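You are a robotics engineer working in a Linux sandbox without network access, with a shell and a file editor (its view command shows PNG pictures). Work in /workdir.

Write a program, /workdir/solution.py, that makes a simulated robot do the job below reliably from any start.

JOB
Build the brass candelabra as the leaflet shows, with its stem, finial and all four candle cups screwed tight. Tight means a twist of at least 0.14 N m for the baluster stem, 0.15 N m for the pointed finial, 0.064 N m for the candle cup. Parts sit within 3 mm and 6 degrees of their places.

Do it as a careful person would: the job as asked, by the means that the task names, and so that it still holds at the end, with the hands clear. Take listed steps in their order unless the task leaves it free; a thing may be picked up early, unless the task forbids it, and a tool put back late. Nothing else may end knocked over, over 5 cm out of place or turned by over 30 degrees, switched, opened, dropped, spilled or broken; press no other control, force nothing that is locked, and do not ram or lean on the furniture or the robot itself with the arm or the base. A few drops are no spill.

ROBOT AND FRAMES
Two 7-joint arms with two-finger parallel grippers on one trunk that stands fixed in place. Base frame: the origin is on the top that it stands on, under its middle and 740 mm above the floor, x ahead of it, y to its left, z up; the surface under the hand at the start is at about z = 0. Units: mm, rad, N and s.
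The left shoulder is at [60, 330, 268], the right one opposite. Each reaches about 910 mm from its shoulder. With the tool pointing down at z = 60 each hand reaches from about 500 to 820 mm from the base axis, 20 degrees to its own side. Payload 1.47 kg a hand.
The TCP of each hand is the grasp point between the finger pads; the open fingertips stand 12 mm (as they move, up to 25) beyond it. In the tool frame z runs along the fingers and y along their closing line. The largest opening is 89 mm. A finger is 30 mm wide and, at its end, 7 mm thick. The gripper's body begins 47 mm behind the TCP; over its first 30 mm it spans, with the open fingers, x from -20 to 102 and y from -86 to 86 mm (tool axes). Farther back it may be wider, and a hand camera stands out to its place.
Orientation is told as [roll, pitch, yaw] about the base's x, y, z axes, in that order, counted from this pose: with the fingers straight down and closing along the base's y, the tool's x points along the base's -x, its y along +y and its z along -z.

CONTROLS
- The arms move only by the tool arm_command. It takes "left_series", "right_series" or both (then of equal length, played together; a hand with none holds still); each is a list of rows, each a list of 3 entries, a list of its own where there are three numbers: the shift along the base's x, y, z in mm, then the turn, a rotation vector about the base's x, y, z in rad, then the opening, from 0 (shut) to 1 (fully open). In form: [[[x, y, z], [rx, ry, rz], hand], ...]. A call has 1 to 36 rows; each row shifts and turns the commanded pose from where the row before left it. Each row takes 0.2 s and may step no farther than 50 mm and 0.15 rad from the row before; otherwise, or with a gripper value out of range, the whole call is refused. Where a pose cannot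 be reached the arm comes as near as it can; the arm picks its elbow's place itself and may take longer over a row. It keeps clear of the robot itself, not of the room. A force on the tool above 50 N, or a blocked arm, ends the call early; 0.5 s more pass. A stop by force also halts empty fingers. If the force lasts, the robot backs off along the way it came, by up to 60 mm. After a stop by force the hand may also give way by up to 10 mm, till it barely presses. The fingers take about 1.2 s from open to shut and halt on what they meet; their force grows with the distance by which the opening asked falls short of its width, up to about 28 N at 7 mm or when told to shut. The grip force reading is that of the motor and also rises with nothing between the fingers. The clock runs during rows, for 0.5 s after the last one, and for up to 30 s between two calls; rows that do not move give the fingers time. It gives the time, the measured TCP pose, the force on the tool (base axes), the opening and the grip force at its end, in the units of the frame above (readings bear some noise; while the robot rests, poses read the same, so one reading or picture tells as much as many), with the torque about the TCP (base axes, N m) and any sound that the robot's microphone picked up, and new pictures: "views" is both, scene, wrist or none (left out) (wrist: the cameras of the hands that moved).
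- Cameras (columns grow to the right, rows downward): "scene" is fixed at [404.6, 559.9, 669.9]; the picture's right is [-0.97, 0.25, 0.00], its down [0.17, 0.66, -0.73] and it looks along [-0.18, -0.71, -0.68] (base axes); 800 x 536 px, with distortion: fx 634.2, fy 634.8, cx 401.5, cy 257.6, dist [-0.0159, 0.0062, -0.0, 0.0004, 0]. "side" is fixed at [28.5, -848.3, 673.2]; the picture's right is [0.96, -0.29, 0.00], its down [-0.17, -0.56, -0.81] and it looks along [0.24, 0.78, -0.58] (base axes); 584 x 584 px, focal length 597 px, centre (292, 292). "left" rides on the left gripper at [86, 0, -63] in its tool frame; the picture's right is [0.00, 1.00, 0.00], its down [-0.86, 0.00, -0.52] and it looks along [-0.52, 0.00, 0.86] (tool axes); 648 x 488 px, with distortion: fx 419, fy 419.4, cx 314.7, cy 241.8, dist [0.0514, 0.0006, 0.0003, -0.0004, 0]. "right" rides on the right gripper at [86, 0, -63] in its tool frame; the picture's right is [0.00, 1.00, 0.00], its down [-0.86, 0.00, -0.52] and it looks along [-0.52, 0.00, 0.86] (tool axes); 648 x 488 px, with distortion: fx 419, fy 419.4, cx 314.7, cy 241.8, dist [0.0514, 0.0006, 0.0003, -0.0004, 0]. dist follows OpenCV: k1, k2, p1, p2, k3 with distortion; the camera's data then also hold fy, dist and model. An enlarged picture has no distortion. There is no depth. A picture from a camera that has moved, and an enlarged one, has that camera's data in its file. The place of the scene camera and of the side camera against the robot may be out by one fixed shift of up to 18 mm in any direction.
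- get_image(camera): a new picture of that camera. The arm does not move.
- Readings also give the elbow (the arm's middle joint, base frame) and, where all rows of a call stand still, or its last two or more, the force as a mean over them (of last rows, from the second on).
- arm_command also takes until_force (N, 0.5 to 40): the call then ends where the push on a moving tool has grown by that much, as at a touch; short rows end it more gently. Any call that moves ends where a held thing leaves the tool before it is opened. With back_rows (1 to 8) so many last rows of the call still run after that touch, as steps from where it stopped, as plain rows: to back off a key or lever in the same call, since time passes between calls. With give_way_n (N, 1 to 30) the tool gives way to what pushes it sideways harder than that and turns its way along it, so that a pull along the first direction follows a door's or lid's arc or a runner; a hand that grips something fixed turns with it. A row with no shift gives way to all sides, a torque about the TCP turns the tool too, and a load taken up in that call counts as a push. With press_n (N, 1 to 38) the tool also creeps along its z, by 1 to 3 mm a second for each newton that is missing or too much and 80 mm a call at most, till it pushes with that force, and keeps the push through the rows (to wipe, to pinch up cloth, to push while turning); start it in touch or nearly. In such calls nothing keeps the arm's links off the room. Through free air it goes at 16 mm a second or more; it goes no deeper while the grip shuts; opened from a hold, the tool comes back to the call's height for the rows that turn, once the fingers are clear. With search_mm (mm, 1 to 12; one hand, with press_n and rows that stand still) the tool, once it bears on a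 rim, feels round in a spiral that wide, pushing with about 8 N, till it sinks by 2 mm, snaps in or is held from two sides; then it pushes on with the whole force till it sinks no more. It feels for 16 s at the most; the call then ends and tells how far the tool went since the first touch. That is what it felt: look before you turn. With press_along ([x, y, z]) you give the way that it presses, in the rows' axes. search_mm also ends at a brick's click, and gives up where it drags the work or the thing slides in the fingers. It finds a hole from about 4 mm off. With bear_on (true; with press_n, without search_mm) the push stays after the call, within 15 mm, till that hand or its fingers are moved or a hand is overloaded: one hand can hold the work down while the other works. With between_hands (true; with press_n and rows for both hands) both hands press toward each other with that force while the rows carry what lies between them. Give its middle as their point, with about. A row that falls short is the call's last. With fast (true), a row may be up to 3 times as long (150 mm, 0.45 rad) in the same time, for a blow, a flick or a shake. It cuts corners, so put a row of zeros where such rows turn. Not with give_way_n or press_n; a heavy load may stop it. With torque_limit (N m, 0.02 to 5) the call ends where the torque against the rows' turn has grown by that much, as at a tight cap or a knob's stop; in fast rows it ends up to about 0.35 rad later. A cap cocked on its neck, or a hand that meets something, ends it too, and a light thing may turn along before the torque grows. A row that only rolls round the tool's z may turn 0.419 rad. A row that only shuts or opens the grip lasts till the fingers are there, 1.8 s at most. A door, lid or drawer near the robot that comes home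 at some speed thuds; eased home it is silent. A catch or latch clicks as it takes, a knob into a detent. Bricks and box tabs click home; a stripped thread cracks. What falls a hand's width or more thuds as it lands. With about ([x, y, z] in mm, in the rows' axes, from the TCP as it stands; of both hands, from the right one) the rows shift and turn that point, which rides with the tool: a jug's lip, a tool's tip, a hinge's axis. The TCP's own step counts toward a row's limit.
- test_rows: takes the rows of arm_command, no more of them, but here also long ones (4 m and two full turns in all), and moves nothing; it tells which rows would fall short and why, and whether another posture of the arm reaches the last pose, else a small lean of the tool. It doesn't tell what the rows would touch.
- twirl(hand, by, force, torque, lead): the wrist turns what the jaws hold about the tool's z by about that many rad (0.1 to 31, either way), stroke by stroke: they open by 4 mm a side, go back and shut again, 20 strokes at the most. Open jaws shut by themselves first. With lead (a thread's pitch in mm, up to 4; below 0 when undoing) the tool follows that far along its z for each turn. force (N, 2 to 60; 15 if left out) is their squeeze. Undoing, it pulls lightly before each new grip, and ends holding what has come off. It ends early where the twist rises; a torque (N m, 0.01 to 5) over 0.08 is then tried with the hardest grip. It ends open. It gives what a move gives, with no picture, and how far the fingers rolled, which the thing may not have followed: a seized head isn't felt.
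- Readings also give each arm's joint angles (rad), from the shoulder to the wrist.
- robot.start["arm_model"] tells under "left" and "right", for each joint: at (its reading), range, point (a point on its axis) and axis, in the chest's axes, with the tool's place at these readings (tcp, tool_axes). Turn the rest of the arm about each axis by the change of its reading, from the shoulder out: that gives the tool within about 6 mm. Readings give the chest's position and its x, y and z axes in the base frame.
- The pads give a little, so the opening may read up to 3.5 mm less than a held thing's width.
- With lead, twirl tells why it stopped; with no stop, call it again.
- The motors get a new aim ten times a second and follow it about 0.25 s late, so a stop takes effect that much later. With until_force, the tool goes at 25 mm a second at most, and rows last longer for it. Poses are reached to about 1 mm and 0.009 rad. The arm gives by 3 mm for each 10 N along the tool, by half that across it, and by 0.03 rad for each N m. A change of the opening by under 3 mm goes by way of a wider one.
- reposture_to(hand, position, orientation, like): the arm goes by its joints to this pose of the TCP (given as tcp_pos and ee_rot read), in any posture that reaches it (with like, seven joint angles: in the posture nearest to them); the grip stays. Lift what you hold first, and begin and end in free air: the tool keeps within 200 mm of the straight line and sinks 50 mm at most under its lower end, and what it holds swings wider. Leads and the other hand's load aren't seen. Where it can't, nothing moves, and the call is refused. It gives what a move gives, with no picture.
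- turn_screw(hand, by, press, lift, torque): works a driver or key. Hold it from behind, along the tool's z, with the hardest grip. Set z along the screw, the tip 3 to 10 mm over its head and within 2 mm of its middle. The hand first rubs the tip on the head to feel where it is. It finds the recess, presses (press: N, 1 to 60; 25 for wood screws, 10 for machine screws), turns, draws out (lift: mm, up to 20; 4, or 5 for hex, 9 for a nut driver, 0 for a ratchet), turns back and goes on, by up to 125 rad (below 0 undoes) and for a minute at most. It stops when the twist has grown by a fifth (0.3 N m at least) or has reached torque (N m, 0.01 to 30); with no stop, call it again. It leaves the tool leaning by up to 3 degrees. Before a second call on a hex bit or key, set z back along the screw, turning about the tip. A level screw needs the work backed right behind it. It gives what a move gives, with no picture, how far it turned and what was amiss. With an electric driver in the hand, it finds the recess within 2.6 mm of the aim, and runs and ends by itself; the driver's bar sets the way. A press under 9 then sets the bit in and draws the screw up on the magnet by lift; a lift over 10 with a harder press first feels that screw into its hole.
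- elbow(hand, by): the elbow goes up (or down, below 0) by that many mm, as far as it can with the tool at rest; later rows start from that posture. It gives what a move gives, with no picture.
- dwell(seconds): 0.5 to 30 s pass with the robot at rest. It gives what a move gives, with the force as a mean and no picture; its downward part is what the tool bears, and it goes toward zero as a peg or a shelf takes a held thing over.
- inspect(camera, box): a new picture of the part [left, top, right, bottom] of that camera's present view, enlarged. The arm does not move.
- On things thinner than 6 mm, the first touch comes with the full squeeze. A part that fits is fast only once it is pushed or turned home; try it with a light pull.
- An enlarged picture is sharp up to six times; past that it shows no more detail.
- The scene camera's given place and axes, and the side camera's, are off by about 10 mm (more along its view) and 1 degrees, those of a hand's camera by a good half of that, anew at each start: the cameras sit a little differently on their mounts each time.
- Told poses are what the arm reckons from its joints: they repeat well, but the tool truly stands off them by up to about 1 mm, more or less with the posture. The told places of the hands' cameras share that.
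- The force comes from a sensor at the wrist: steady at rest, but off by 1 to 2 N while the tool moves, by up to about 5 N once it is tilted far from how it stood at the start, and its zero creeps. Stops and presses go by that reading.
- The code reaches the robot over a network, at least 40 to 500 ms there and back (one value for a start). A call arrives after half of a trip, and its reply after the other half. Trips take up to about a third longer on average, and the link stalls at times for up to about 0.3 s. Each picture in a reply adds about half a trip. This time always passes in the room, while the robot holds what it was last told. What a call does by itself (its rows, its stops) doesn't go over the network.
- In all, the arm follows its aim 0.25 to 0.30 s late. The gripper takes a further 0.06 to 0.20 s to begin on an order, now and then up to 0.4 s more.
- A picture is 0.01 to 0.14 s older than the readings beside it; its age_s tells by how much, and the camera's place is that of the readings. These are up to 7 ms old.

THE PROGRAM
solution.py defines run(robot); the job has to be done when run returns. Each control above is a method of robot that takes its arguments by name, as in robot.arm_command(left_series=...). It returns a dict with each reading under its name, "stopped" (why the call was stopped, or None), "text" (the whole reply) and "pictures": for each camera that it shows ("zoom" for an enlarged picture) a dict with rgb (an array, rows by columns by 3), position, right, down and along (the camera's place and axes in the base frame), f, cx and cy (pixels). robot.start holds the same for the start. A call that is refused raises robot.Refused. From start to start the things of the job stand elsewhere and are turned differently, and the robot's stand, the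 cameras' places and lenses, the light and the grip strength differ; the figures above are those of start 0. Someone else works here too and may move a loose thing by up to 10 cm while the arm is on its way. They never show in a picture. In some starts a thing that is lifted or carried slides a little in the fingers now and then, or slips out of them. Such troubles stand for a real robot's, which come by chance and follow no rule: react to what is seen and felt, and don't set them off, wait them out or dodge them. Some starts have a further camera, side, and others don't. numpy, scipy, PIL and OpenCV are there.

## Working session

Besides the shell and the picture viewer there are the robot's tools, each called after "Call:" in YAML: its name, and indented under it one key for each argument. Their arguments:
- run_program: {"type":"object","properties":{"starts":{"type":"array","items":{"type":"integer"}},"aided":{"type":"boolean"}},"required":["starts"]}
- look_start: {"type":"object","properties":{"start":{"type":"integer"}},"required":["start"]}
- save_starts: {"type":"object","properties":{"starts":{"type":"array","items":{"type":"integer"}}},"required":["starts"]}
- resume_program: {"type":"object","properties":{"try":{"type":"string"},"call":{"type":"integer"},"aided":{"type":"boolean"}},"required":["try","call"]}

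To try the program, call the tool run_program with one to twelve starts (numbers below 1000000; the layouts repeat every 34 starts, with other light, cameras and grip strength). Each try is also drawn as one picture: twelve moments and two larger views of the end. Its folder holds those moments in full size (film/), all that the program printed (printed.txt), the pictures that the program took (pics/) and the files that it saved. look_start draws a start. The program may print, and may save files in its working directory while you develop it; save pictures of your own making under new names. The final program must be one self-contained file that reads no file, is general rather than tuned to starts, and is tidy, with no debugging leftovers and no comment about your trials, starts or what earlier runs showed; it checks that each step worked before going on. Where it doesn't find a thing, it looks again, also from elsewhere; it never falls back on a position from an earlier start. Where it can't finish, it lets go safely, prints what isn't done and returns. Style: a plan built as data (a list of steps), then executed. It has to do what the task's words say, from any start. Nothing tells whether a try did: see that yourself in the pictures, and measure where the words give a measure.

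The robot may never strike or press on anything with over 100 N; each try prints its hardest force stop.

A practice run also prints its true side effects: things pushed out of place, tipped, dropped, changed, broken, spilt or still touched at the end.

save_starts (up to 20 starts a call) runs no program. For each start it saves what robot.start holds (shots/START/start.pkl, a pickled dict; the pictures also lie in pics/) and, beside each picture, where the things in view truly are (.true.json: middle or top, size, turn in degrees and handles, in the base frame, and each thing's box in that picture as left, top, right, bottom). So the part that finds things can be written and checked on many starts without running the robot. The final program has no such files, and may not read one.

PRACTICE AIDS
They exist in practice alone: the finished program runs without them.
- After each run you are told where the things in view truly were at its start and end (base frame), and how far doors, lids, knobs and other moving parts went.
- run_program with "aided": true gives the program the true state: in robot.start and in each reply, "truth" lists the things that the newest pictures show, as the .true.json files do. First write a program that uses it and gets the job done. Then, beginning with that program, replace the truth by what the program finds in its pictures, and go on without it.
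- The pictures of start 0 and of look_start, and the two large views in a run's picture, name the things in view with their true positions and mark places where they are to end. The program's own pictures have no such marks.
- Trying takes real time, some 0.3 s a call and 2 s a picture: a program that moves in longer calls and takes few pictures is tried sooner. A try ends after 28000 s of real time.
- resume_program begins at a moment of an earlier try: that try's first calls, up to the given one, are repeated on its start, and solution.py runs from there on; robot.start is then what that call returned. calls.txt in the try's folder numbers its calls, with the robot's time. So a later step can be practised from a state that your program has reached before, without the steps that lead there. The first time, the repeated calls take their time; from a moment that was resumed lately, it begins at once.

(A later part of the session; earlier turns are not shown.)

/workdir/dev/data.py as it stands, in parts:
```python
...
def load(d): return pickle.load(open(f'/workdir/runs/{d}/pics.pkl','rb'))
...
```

```bash
cd /workdir && for d in 008_start12 008_start13 008_start46 008_start47; do echo == $d; grep -v "like\|pic " runs/$d/printed.txt | sed -E 's/ gf=.* q=\[[^]]*\]//; s/^\[[0-9]+\] //; s/stopped in (row [0-9]+) \(left hand\): the (torque|force).*/\1 \2/; s/stop=None \[\]//' | tail -34 | cut -c1-170; done | head -150; python3 -c "
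import pickle;s=pickle.load(open('shots/0/start.pkl','rb'));print(s['arm_model']['left']['range'], s.keys())"
```

```text
== 008_start12
fwd t=378.4 p=[350.8, -36.4, 199.3] r=[-0.003, -0.001, -0.297] F=[-0.5, -0.3, -0.7] T=[0.04, -0.07, 0.01] gap=0.0 
back t=383.7 p=[350.7, -36.6, 199.6] r=[0.002, 0.003, -1.253] F=[-0.6, -0.4, -0.8] T=[0.05, -0.08, 0.0] gap=0.0 
fwd t=386.9 p=[350.9, -37.1, 198.6] r=[0.002, -0.002, -0.302] F=[-0.2, -0.4, -0.7] T=[0.07, -0.04, 0.0] gap=0.0 
   TRUTH {'name': 'candle cup', 'centre': [367.0, 55.0, 23.0], 'size': [29.0, 29.0, 41.0], 'yaw': -124.0, 'tilt': 29, 'foot_top_z': [-3.0, 48.0]}
back t=392.7 p=[350.7, -37.1, 198.5] r=[-0.002, 0.0, -1.252] F=[-0.7, -0.5, -1.1] T=[0.07, -0.09, 0.01] gap=0.0 
fwd t=395.9 p=[350.7, -36.6, 196.6] r=[0.0, 0.0, -0.298] F=[-0.3, -0.1, -0.7] T=[0.01, -0.03, 0.01] gap=0.0 
back t=401.2 p=[351.3, -36.6, 196.2] r=[-0.002, 0.0, -1.251] F=[-0.2, -0.3, -0.8] T=[0.04, -0.03, 0.01] gap=0.0 
fwd t=404.5 p=[351.0, -36.7, 195.7] r=[0.002, 0.0, -0.3] F=[-0.5, -0.1, -0.6] T=[0.01, -0.07, 0.0] gap=0.0 
   TRUTH {'name': 'candle cup', 'centre': [367.0, 55.0, 23.0], 'size': [29.0, 29.0, 41.0], 'yaw': -124.0, 'tilt': 29, 'foot_top_z': [-3.0, 48.0]}
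back t=410.1 p=[350.7, -36.9, 195.2] r=[-0.001, -0.002, -1.248] F=[-0.5, -0.2, -1.0] T=[0.02, -0.07, 0.01] gap=0.0 
fwd t=413.4 p=[350.5, -37.0, 194.1] r=[-0.002, 0.0, -0.302] F=[-0.4, -0.4, -1.0] T=[0.05, -0.05, 0.0] gap=0.0 
back t=418.6 p=[351.3, -36.5, 194.0] r=[0.0, 0.002, -1.251] F=[-0.5, -0.2, -0.6] T=[0.03, -0.08, 0.0] gap=0.0 
fwd t=421.9 p=[350.8, -36.6, 192.9] r=[-0.003, 0.002, -0.302] F=[-0.4, -0.1, -0.5] T=[0.01, -0.06, 0.01] gap=0.0 
   TRUTH {'name': 'candle cup', 'centre': [367.0, 55.0, 23.0], 'size': [29.0, 29.0, 41.0], 'yaw': -124.0, 'tilt': 29, 'foot_top_z': [-3.0, 48.0]}
back t=427.7 p=[350.9, -36.7, 192.8] r=[-0.002, -0.001, -1.246] F=[-0.6, -0.2, -0.6] T=[0.03, -0.09, 0.0] gap=0.0 
fwd t=431.1 p=[350.9, -36.5, 191.5] r=[0.0, 0.0, -0.299] F=[-0.4, -0.2, -1.0] T=[0.04, -0.06, 0.0] gap=0.0 
back t=436.4 p=[350.6, -36.3, 192.0] r=[0.002, -0.002, -1.253] F=[-0.6, 0.1, -0.6] T=[-0.01, -0.08, 0.0] gap=0.0 
back t=441.4 p=[351.0, -37.2, 192.0] r=[-0.002, 0.002, -0.647] F=[-0.4, -0.3, -0.8] T=[0.05, -0.06, 0.0] gap=0.0 
fine t=442.4 p=[350.8, -37.0, 191.5] r=[-0.002, 0.002, -0.728] F=[-0.3, 0.2, -0.8] T=[-0.03, -0.04, -0.01] gap=0.0 
fine t=443.6 p=[351.2, -36.7, 191.5] r=[-0.002, 0.002, -0.812] F=[-0.4, -0.2, -0.8] T=[0.03, -0.06, 0.0] gap=0.0 
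fine t=444.6 p=[351.4, -37.3, 191.9] r=[-0.002, 0.0, -0.892] F=[-0.5, -0.2, -0.9] T=[0.03, -0.07, 0.0] gap=0.0 
fine t=445.8 p=[350.7, -37.1, 191.6] r=[-0.002, 0.0, -0.971] F=[-0.6, -0.3, -0.6] T=[0.05, -0.08, 0.0] gap=0.0 
fine t=446.8 p=[350.6, -37.1, 191.6] r=[-0.002, 0.0, -1.047] F=[-0.2, -0.1, -0.9] T=[0.0, -0.02, 0.0] gap=0.0 
fine t=447.9 p=[351.1, -37.1, 191.7] r=[-0.002, 0.0, -1.129] F=[-0.3, 0.1, -0.8] T=[-0.02, -0.04, 0.0] gap=0.0 
back t=451.0 p=[351.1, -37.1, 191.9] r=[0.0, -0.001, -0.529] F=[-0.9, 0.0, -1.0] T=[0.0, -0.13, 0.0] gap=0.0 
fine t=452.1 p=[351.2, -36.9, 191.0] r=[0.0, -0.002, -0.607] F=[-0.2, -0.2, -0.5] T=[0.03, -0.03, 0.0] gap=0.0 
fine t=453.2 p=[351.2, -36.8, 191.4] r=[0.0, -0.002, -0.691] F=[-0.1, 0.0, -0.9] T=[0.01, -0.02, -0.01] gap=0.0 
fine t=454.3 p=[351.3, -36.9, 191.5] r=[0.0, -0.002, -0.768] F=[-0.6, -0.2, -0.5] T=[0.02, -0.09, 0.0] gap=0.0 
fine t=455.4 p=[351.2, -36.4, 191.6] r=[0.0, -0.002, -0.847] F=[-0.3, -0.2, -0.6] T=[0.03, -0.04, 0.0] gap=0.0 
fine t=456.5 p=[351.3, -36.9, 191.7] r=[0.0, -0.002, -0.927] F=[-0.6, 0.1, -0.7] T=[-0.03, -0.09, 0.0] gap=0.0 
fine t=457.6 p=[351.1, -36.4, 191.5] r=[0.002, -0.002, -1.011] F=[-0.4, 0.1, -0.8] T=[-0.02, -0.05, 0.0] gap=0.0 
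   TRUTH {'name': 'candle cup', 'centre': [367.0, 55.0, 23.0], 'size': [29.0, 29.0, 41.0], 'yaw': -124.0, 'tilt': 29, 'foot_top_z': [-3.0, 48.0]}
grip t=459.5 p=[351.2, -36.6, 191.6] r=[0.002, -0.002, -1.011] F=[-0.5, 0.0, -0.7] T=[0.0, -0.08, 0.0] gap=45.5 
go t=460.8 p=[350.8, -37.0, 282.6] r=[0.002, -0.003, -1.011] F=[-0.8, -0.1, -0.3] T=[0.01, -0.1, 0.0] gap=45.5 
== 008_start13
down t=240.1 p=[424.6, 83.6, 209.8] r=[0.0, -0.002, -3.112] F=[1.1, 0.1, 1.0] T=[0.01, 0.09, -0.02] gap=46.8 stop=row 10 force
press t=241.6 p=[425.0, 83.7, 207.9] r=[0.0, 0.0, -3.11] F=[1.7, 0.3, 3.9] T=[0.02, 0.1, -0.01] gap=46.8 
   TRUTH {'name': 'drip pan', 'centre': [425.0, 84.0, 191.0], 'size': [48.0, 48.0, 10.0], 'yaw': 105.0, 'tilt': 2, 'foot_top_z': [184.0, 197.0]}
grip t=243.8 p=[424.6, 84.0, 208.6] r=[-0.002, -0.002, -3.11] F=[0.5, -0.1, -0.1] T=[0.01, 0.07, 0.0] gap=70.8 
go t=244.9 p=[424.0, 84.4, 275.0] r=[0.0, -0.002, -3.11] F=[0.3, 0.1, -0.4] T=[-0.02, 0.05, 0.0] gap=70.8 
   TRUTH {'name': 'drip pan', 'centre': [424.0, 84.0, 193.0], 'size': [48.0, 48.0, 10.0], 'yaw': 105.0, 'tilt': 2, 'foot_top_z': [187.0, 199.0]}
reposture_to t=249.0 p=[455.4, -136.0, 289.8] r=[0.0, 0.002, 0.131] F=[0.2, 0.1, -0.3] T=[-0.03, 0.04, 0.0] gap=70.8 
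go t=250.8 p=[455.0, -135.7, 73.2] r=[0.002, 0.003, 0.131] F=[0.3, 0.1, -0.5] T=[-0.02, 0.05, 0.0] gap=53.5 
go t=252.2 p=[455.3, -136.0, 44.2] r=[0.002, 0.002, 0.131] F=[0.4, -0.1, -0.3] T=[0.0, 0.06, -0.01] gap=53.5 
grip t=253.7 p=[455.4, -136.0, 44.2] r=[0.002, 0.002, 0.131] F=[0.0, 0.2, 0.1] T=[-0.04, 0.03, 0.0] gap=27.5 
go t=254.9 p=[455.6, -135.9, 64.2] r=[0.0, 0.002, 0.131] F=[0.2, 0.1, -0.9] T=[-0.03, 0.02, -0.01] gap=27.5 
go t=256.9 p=[455.3, -136.0, 290.7] r=[0.002, 0.002, 0.131] F=[-0.1, 0.4, -0.4] T=[-0.06, -0.01, 0.0] gap=27.5 
reposture_to t=263.2 p=[423.8, 84.3, 290.4] r=[0.0, 0.0, -0.946] F=[0.0, 0.3, -1.1] T=[-0.06, 0.0, -0.01] gap=27.5 
go t=264.7 p=[424.1, 84.4, 248.5] r=[0.0, 0.0, -0.948] F=[0.3, 0.2, -0.8] T=[-0.04, 0.05, 0.0] gap=27.5 
down t=267.0 p=[424.3, 84.0, 233.3] r=[0.0, -0.004, -0.946] F=[1.5, -0.3, -0.9] T=[-0.04, 0.03, 0.0] gap=27.5 stop=row 9 force
press t=268.5 p=[425.6, 83.7, 232.3] r=[-0.005, -0.004, -0.946] F=[1.7, -0.3, 5.9] T=[-0.11, 0.3, 0.02] gap=27.5 
   TRUTH {'name': 'candle cup', 'centre': [425.0, 84.0, 209.0], 'size': [29.0, 29.0, 41.0], 'yaw': 54.0, 'tilt': 2, 'foot_top_z': [188.0, 230.0]}
fwd t=271.9 p=[425.7, 83.8, 230.1] r=[-0.003, 0.002, 0.014] F=[1.9, -0.5, 4.3] T=[-0.03, 0.07, 0.0] gap=27.2 
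   TRUTH {'name': 'candle cup', 'centre': [425.0, 84.0, 208.0], 'size': [29.0, 29.0, 41.0], 'yaw': 106.0, 'tilt': 2, 'foot_top_z': [187.0, 229.0]}
back t=277.5 p=[424.0, 84.5, 227.7] r=[0.0, -0.002, -0.941] F=[0.9, 0.4, 0.2] T=[-0.06, 0.11, 0.0] gap=27.5 
fwd t=280.8 p=[424.2, 84.2, 226.2] r=[-0.003, 0.0, 0.012] F=[1.8, 0.1, 1.6] T=[-0.02, 0.07, -0.01] gap=27.2 
back t=286.0 p=[424.3, 84.1, 225.3] r=[0.0, -0.004, -0.941] F=[0.9, 0.3, 0.1] T=[-0.04, 0.01, 0.01] gap=27.5 
fwd t=289.3 p=[424.3, 83.9, 224.3] r=[0.0, 0.0, 0.007] F=[0.1, 0.4, -0.2] T=[0.0, 0.06, -0.02] gap=27.2 
   TRUTH {'name': 'candle cup', 'centre': [424.0, 84.0, 207.0], 'size': [29.0, 29.0, 41.0], 'yaw': -139.0, 'tilt': 1, 'foot_top_z': [186.0, 228.0]}
back t=294.3 p=[424.7, 83.9, 224.6] r=[0.0, -0.002, -0.944] F=[0.5, 0.2, 0.3] T=[-0.03, 0.02, 0.01] gap=27.5 
fwd t=296.7 p=[423.9, 83.3, 223.8] r=[0.004, 0.002, 2.208] F=[1.4, 0.7, -0.2] T=[-0.02, 0.0, -0.03] gap=27.2 stop=row 9 torque
   TRUTH {'name': 'candle cup', 'centre': [424.0, 83.0, 207.0], 'size': [29.0, 29.0, 41.0], 'yaw': 56.0, 'tilt': 2, 'foot_top_z': [186.0, 228.0]}
back t=299.8 p=[424.1, 83.2, 223.8] r=[0.005, 0.002, 2.809] F=[0.5, -0.1, 0.0] T=[-0.01, 0.08, 0.0] gap=26.8 
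fine t=300.8 p=[423.6, 83.1, 224.0] r=[0.01, 0.004, 2.73] F=[-0.3, -1.9, 0.3] T=[-0.13, 0.06, 0.2] gap=27.2 
back t=303.6 p=[423.6, 83.4, 223.7] r=[0.002, -0.002, -2.962] F=[0.4, 0.4, 0.1] T=[0.0, 0.04, 0.01] gap=26.8 
fine t=304.7 p=[423.8, 83.0, 223.8] r=[0.007, -0.004, -3.032] F=[-1.2, -1.8, 0.3] T=[-0.09, 0.07, 0.2] gap=27.2 
   TRUTH {'name': 'candle cup', 'centre': [425.0, 83.0, 206.0], 'size': [29.0, 29.0, 41.0], 'yaw': 53.0, 'tilt': 2, 'foot_top_z': [185.0, 227.0]}
grip t=306.1 p=[423.9, 83.3, 223.7] r=[0.007, 0.005, -3.04] F=[0.1, 0.0, 0.1] T=[-0.01, 0.02, -0.01] gap=45.2 
go t=307.1 p=[423.4, 84.5, 289.7] r=[0.007, 0.007, -3.04] F=[0.0, 0.2, 0.0] T=[-0.03, 0.0, -0.01] gap=45.2 
== 008_start46
   TRUTH {'name': 'drip pan', 'centre': [387.0, 25.0, 188.0], 'size': [48.0, 48.0, 10.0], 'yaw': 70.0, 'tilt': 0, 'foot_top_z': [183.0, 193.0]}
grip t=254.6 p=[388.2, 24.0, 205.6] r=[0.0, 0.0, 2.703] F=[-0.3, 0.1, 0.3] T=[-0.02, -0.05, -0.01] gap=71.6 
go t=255.8 p=[387.3, 24.5, 272.3] r=[0.0, 0.001, 2.703] F=[-0.6, -0.1, 0.4] T=[0.02, -0.11, -0.01] gap=71.6 
   TRUTH {'name': 'drip pan', 'centre': [387.0, 25.0, 189.0], 'size': [48.0, 48.0, 10.0], 'yaw': 70.0, 'tilt': 1, 'foot_top_z': [183.0, 194.0]}
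reposture_to t=259.9 p=[335.6, -83.0, 290.4] r=[0.0, 0.0, 0.014] F=[-0.3, -0.2, 0.3] T=[0.01, -0.05, -0.01] gap=71.6 
go t=261.6 p=[335.8, -83.2, 73.8] r=[0.002, 0.002, 0.016] F=[0.2, -0.5, 0.4] T=[0.07, 0.01, 0.01] gap=53.6 
go t=263.2 p=[335.8, -83.6, 44.4] r=[0.0, 0.0, 0.016] F=[-0.1, 0.0, 0.4] T=[-0.02, -0.03, -0.01] gap=53.6 
grip t=265.0 p=[335.8, -83.6, 44.5] r=[-0.002, 0.0, 0.016] F=[-0.1, -0.1, 0.5] T=[-0.02, -0.04, -0.01] gap=28.1 
go t=266.3 p=[336.1, -83.0, 64.7] r=[0.0, 0.0, 0.016] F=[-0.1, 0.0, -0.3] T=[-0.01, -0.03, -0.01] gap=28.1 
go t=268.3 p=[335.7, -82.0, 289.8] r=[0.002, 0.002, 0.016] F=[-0.3, 0.0, -0.2] T=[-0.02, -0.07, 0.0] gap=28.1 
reposture_to t=274.8 p=[387.3, 24.2, 290.8] r=[0.002, 0.0, -1.098] F=[-0.2, -0.3, -0.3] T=[0.04, -0.04, 0.0] gap=28.1 
go t=276.3 p=[387.8, 24.5, 249.0] r=[0.0, 0.0, -1.098] F=[-0.1, -0.1, -0.6] T=[-0.01, -0.03, 0.0] gap=28.1 
down t=278.8 p=[388.3, 23.9, 233.5] r=[0.0, -0.003, -1.098] F=[0.3, -0.9, 0.1] T=[-0.06, -0.05, 0.02] gap=28.1 stop=row 9 force
press t=280.4 p=[388.3, 23.6, 233.2] r=[0.0, -0.002, -1.098] F=[1.7, -1.1, 4.4] T=[0.01, 0.09, -0.01] gap=28.1 
   TRUTH {'name': 'candle cup', 'centre': [388.0, 24.0, 209.0], 'size': [29.0, 29.0, 41.0], 'yaw': 142.0, 'tilt': 1, 'foot_top_z': [188.0, 230.0]}
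fwd t=284.5 p=[388.7, 23.9, 231.1] r=[-0.005, -0.005, -0.143] F=[1.3, -1.4, 4.4] T=[0.02, 0.04, 0.01] gap=27.6 
   TRUTH {'name': 'candle cup', 'centre': [389.0, 24.0, 208.0], 'size': [29.0, 29.0, 41.0], 'yaw': -168.0, 'tilt': 2, 'foot_top_z': [187.0, 229.0]}
back t=290.4 p=[388.0, 24.5, 227.9] r=[0.002, -0.004, -1.098] F=[0.5, -0.3, 0.7] T=[0.0, -0.03, 0.02] gap=26.8 
fwd t=294.2 p=[387.4, 24.4, 226.9] r=[0.002, 0.003, -0.147] F=[0.5, -0.7, 0.7] T=[-0.03, 0.0, 0.01] gap=26.8 
back t=299.3 p=[387.7, 24.8, 227.3] r=[0.002, -0.002, -1.098] F=[0.7, -0.2, 0.7] T=[0.0, -0.02, 0.0] gap=27.6 
fwd t=303.1 p=[387.6, 24.4, 226.2] r=[0.002, -0.002, -0.146] F=[0.2, -0.3, 1.8] T=[0.02, 0.04, -0.02] gap=27.2 
   TRUTH {'name': 'candle cup', 'centre': [389.0, 24.0, 207.0], 'size': [29.0, 29.0, 41.0], 'yaw': -57.0, 'tilt': 1, 'foot_top_z': [186.0, 228.0]}
back t=308.2 p=[387.9, 24.4, 225.8] r=[0.002, -0.003, -1.103] F=[0.8, 0.0, 0.6] T=[0.01, -0.02, 0.01] gap=27.6 
fwd t=310.7 p=[387.3, 24.2, 224.5] r=[0.0, -0.001, 2.133] F=[1.9, 0.8, 0.2] T=[0.1, -0.15, -0.09] gap=28.1 stop=row 9 torque
   TRUTH {'name': 'candle cup', 'centre': [387.0, 23.0, 207.0], 'size': [29.0, 29.0, 41.0], 'yaw': 155.0, 'tilt': 1, 'foot_top_z': [186.0, 228.0]}
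back t=313.7 p=[387.5, 23.7, 224.8] r=[0.0, 0.0, 2.737] F=[0.2, 0.1, 0.3] T=[-0.01, 0.0, 0.0] gap=28.1 
fine t=314.8 p=[387.3, 23.1, 224.9] r=[0.002, 0.0, 2.66] F=[-0.2, -0.7, 0.4] T=[-0.03, 0.01, 0.08] gap=28.1 
fine t=316.0 p=[387.3, 23.0, 224.9] r=[0.005, 0.0, 2.583] F=[-0.4, -0.7, 0.4] T=[-0.05, -0.01, 0.1] gap=28.1 
fine t=317.2 p=[387.2, 22.9, 224.9] r=[0.007, 0.0, 2.499] F=[-0.4, -0.4, 0.5] T=[-0.06, -0.02, 0.11] gap=28.1 
back t=319.7 p=[387.5, 23.1, 224.8] r=[0.0, -0.004, 3.1] F=[0.0, 0.0, 0.4] T=[0.0, 0.0, 0.01] gap=28.1 
fine t=320.9 p=[387.3, 22.8, 225.3] r=[0.007, -0.004, 3.024] F=[-0.5, -2.4, 0.6] T=[-0.14, 0.01, 0.21] gap=28.1 
   TRUTH {'name': 'candle cup', 'centre': [388.0, 23.0, 207.0], 'size': [29.0, 29.0, 41.0], 'yaw': 141.0, 'tilt': 1, 'foot_top_z': [186.0, 228.0]}
grip t=322.6 p=[387.4, 23.0, 225.3] r=[-0.002, -0.002, 3.016] F=[-0.1, -0.1, 0.4] T=[-0.01, -0.03, 0.0] gap=44.8 
go t=323.8 p=[387.2, 23.9, 290.7] r=[-0.002, -0.002, 3.016] F=[0.1, 0.4, -0.2] T=[-0.07, 0.01, 0.01] gap=44.8 
== 008_start47
fwd t=457.0 p=[431.0, 156.0, 199.7] r=[-0.002, 0.002, 0.161] F=[-0.4, 0.1, 0.2] T=[-0.02, -0.06, 0.0] gap=0.0 stop=None ['stops so far: 1, the hardest at 50 N']
back t=462.2 p=[431.4, 156.1, 199.6] r=[0.0, -0.002, -0.785] F=[-0.7, 0.1, -0.2] T=[-0.01, -0.12, -0.01] gap=0.0 stop=None ['stops so far: 1, the hardest at 50 N']
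fwd t=465.6 p=[431.2, 156.2, 198.6] r=[-0.002, -0.002, 0.161] F=[-0.8, 0.4, -0.3] T=[-0.05, -0.13, 0.0] gap=0.0 stop=None ['stops so far: 1, the hardest at 50 N']
   TRUTH {'name': 'candle cup', 'centre': [371.0, 134.0, 14.0], 'size': [29.0, 29.0, 41.0], 'yaw': -138.0, 'tilt': 88, 'foot_top_z': [-4.0, 32.0]}
back t=471.3 p=[430.6, 156.4, 198.4] r=[0.0, 0.0, -0.787] F=[-0.3, 0.0, 0.1] T=[0.02, -0.06, -0.01] gap=0.0 stop=None ['stops so far: 1, the hardest at 50 N']
fwd t=474.5 p=[430.8, 156.1, 197.4] r=[-0.004, 0.0, 0.162] F=[-0.5, 0.3, -0.1] T=[-0.05, -0.08, -0.01] gap=0.0 stop=None ['stops so far: 1, the hardest at 50 N']
back t=479.7 p=[430.9, 156.6, 197.7] r=[-0.002, -0.002, -0.785] F=[-0.7, -0.1, -0.3] T=[0.03, -0.11, -0.01] gap=0.0 stop=None ['stops so far: 1, the hardest at 50 N']
fwd t=482.9 p=[430.7, 156.1, 196.3] r=[-0.003, 0.0, 0.164] F=[-0.4, 0.2, -0.3] T=[-0.03, -0.08, 0.0] gap=0.0 stop=None ['stops so far: 1, the hardest at 50 N']
   TRUTH {'name': 'candle cup', 'centre': [371.0, 134.0, 14.0], 'size': [29.0, 29.0, 41.0], 'yaw': -138.0, 'tilt': 88, 'foot_top_z': [-4.0, 32.0]}
back t=488.2 p=[431.0, 156.2, 196.1] r=[-0.002, -0.002, -0.789] F=[-0.6, 0.3, 0.1] T=[-0.03, -0.11, -0.01] gap=0.0 stop=None ['stops so far: 1, the hardest at 50 N']
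fwd t=491.4 p=[430.9, 156.6, 195.0] r=[-0.004, -0.004, 0.166] F=[-0.8, 0.0, -0.2] T=[0.03, -0.14, -0.02] gap=0.0 stop=None ['stops so far: 1, the hardest at 50 N']
back t=496.6 p=[430.9, 155.9, 194.8] r=[0.003, 0.0, -0.783] F=[-0.6, 0.1, 0.0] T=[-0.01, -0.1, -0.01] gap=0.0 stop=None ['stops so far: 1, the hardest at 50 N']
fwd t=499.9 p=[431.0, 156.2, 193.7] r=[0.0, 0.0, 0.164] F=[-0.8, 0.2, -0.1] T=[0.0, -0.12, 0.0] gap=0.0 stop=None ['stops so far: 1, the hardest at 50 N']
   TRUTH {'name': 'candle cup', 'centre': [371.0, 134.0, 14.0], 'size': [29.0, 29.0, 41.0], 'yaw': -138.0, 'tilt': 88, 'foot_top_z': [-4.0, 32.0]}
back t=505.2 p=[430.8, 155.7, 193.4] r=[0.0, 0.0, -0.789] F=[-0.5, 0.0, 0.3] T=[0.02, -0.1, -0.01] gap=0.0 stop=None ['stops so far: 1, the hardest at 50 N']
fwd t=508.4 p=[431.0, 155.9, 192.0] r=[-0.004, -0.002, 0.161] F=[-0.5, 0.0, -0.2] T=[0.0, -0.09, -0.01] gap=0.0 stop=None ['stops so far: 1, the hardest at 50 N']
back t=514.0 p=[430.9, 156.5, 192.0] r=[0.004, 0.0, -0.789] F=[-0.7, 0.1, -0.1] T=[0.0, -0.1, -0.01] gap=0.0 stop=None ['stops so far: 1, the hardest at 50 N']
back t=518.1 p=[431.0, 156.1, 191.9] r=[-0.001, 0.001, -0.188] F=[-0.7, -0.4, 0.1] T=[0.07, -0.11, -0.01] gap=0.0 stop=None ['stops so far: 1, the hardest at 50 N']
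fine t=519.1 p=[431.0, 156.2, 192.1] r=[-0.002, 0.002, -0.27] F=[-0.5, 0.2, 0.1] T=[-0.02, -0.09, 0.0] gap=0.0 stop=None ['stops so far: 1, the hardest at 50 N']
fine t=520.1 p=[430.9, 156.1, 192.1] r=[-0.002, 0.002, -0.351] F=[-0.3, 0.0, 0.0] T=[0.02, -0.06, -0.01] gap=0.0 stop=None ['stops so far: 1, the hardest at 50 N']
fine t=521.1 p=[431.1, 156.5, 192.1] r=[-0.002, 0.002, -0.428] F=[-0.6, -0.2, -0.1] T=[0.05, -0.09, -0.01] gap=0.0 stop=None ['stops so far: 1, the hardest at 50 N']
fine t=522.1 p=[431.0, 156.3, 192.0] r=[-0.002, 0.002, -0.504] F=[-0.8, 0.1, -0.1] T=[0.0, -0.14, -0.01] gap=0.0 stop=None ['stops so far: 1, the hardest at 50 N']
fine t=523.1 p=[431.1, 156.4, 192.0] r=[-0.002, 0.001, -0.588] F=[-0.8, 0.1, -0.1] T=[0.01, -0.12, -0.01] gap=0.0 stop=None ['stops so far: 1, the hardest at 50 N']
fine t=524.2 p=[431.2, 156.3, 192.0] r=[0.0, 0.002, -0.67] F=[-0.8, -0.3, -0.2] T=[0.06, -0.13, -0.01] gap=0.0 stop=None ['stops so far: 1, the hardest at 50 N']
back t=527.2 p=[431.3, 155.8, 192.0] r=[-0.002, 0.002, -0.066] F=[-0.8, -0.1, -0.1] T=[0.04, -0.12, -0.01] gap=0.0 stop=None ['stops so far: 1, the hardest at 50 N']
fine t=528.2 p=[431.0, 155.5, 191.7] r=[0.0, 0.0, -0.148] F=[-0.2, 0.3, -0.2] T=[-0.04, -0.04, -0.01] gap=0.0 stop=None ['stops so far: 1, the hardest at 50 N']
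fine t=529.2 p=[431.2, 156.6, 191.8] r=[-0.002, 0.0, -0.227] F=[-0.5, 0.0, -0.2] T=[0.02, -0.08, -0.01] gap=0.0 stop=None ['stops so far: 1, the hardest at 50 N']
fine t=530.2 p=[431.1, 155.9, 191.6] r=[-0.002, 0.0, -0.306] F=[-0.4, 0.1, -0.1] T=[0.0, -0.07, -0.01] gap=0.0 stop=None ['stops so far: 1, the hardest at 50 N']
fine t=531.3 p=[431.1, 155.9, 192.1] r=[0.0, 0.0, -0.386] F=[-0.7, 0.1, -0.1] T=[0.0, -0.1, 0.0] gap=0.0 stop=None ['stops so far: 1, the hardest at 50 N']
fine t=532.4 p=[431.0, 156.1, 191.9] r=[-0.002, 0.0, -0.471] F=[-0.8, 0.0, 0.1] T=[0.0, -0.14, -0.01] gap=0.0 stop=None ['stops so far: 1, the hardest at 50 N']
fine t=533.4 p=[431.0, 156.0, 191.9] r=[0.0, 0.0, -0.548] F=[-0.9, 0.3, -0.2] T=[-0.04, -0.14, -0.01] gap=0.0 stop=None ['stops so far: 1, the hardest at 50 N']
   TRUTH {'name': 'candle cup', 'centre': [371.0, 134.0, 14.0], 'size': [29.0, 29.0, 41.0], 'yaw': -138.0, 'tilt': 88, 'foot_top_z': [-4.0, 32.0]}
grip t=535.5 p=[430.9, 155.9, 191.7] r=[0.0, 0.0, -0.548] F=[-0.8, -0.1, -0.3] T=[0.02, -0.13, -0.01] gap=45.4 stop=None ['stops so far: 1, the hardest at 50 N']
go t=536.7 p=[430.0, 157.3, 283.1] r=[0.0, -0.002, -0.546] F=[-0.8, 0.2, -0.1] T=[-0.01, -0.13, -0.01] gap=45.4 stop=None ['stops so far: 1, the hardest at 50 N']
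[[-3.05433, 3.05433], [-2.02458, 2.05949], [-3.05433, 3.05433], [-0.05236, 3.15905], [-3.05433, 3.05433], [-1.65806, 3.10669], [-3.05433, 3.05433]] dict_keys(['stopped', 'text', 't', 'left_tcp_pos', 'left_ee_rot', 'left_force', 'left_wrist_torque', 'left_finger_gap', 'left_grasp_force', 'left_joint angles', 'left_elbow', 'right_tcp_pos', 'right_ee_rot', 'right_force', 'right_wrist_torque', 'right_finger_gap', 'right_grasp_force', 'right_joint angles', 'right_elbow', 'chest position', 'chest axes', 'pictures', 'arm_model'])
```

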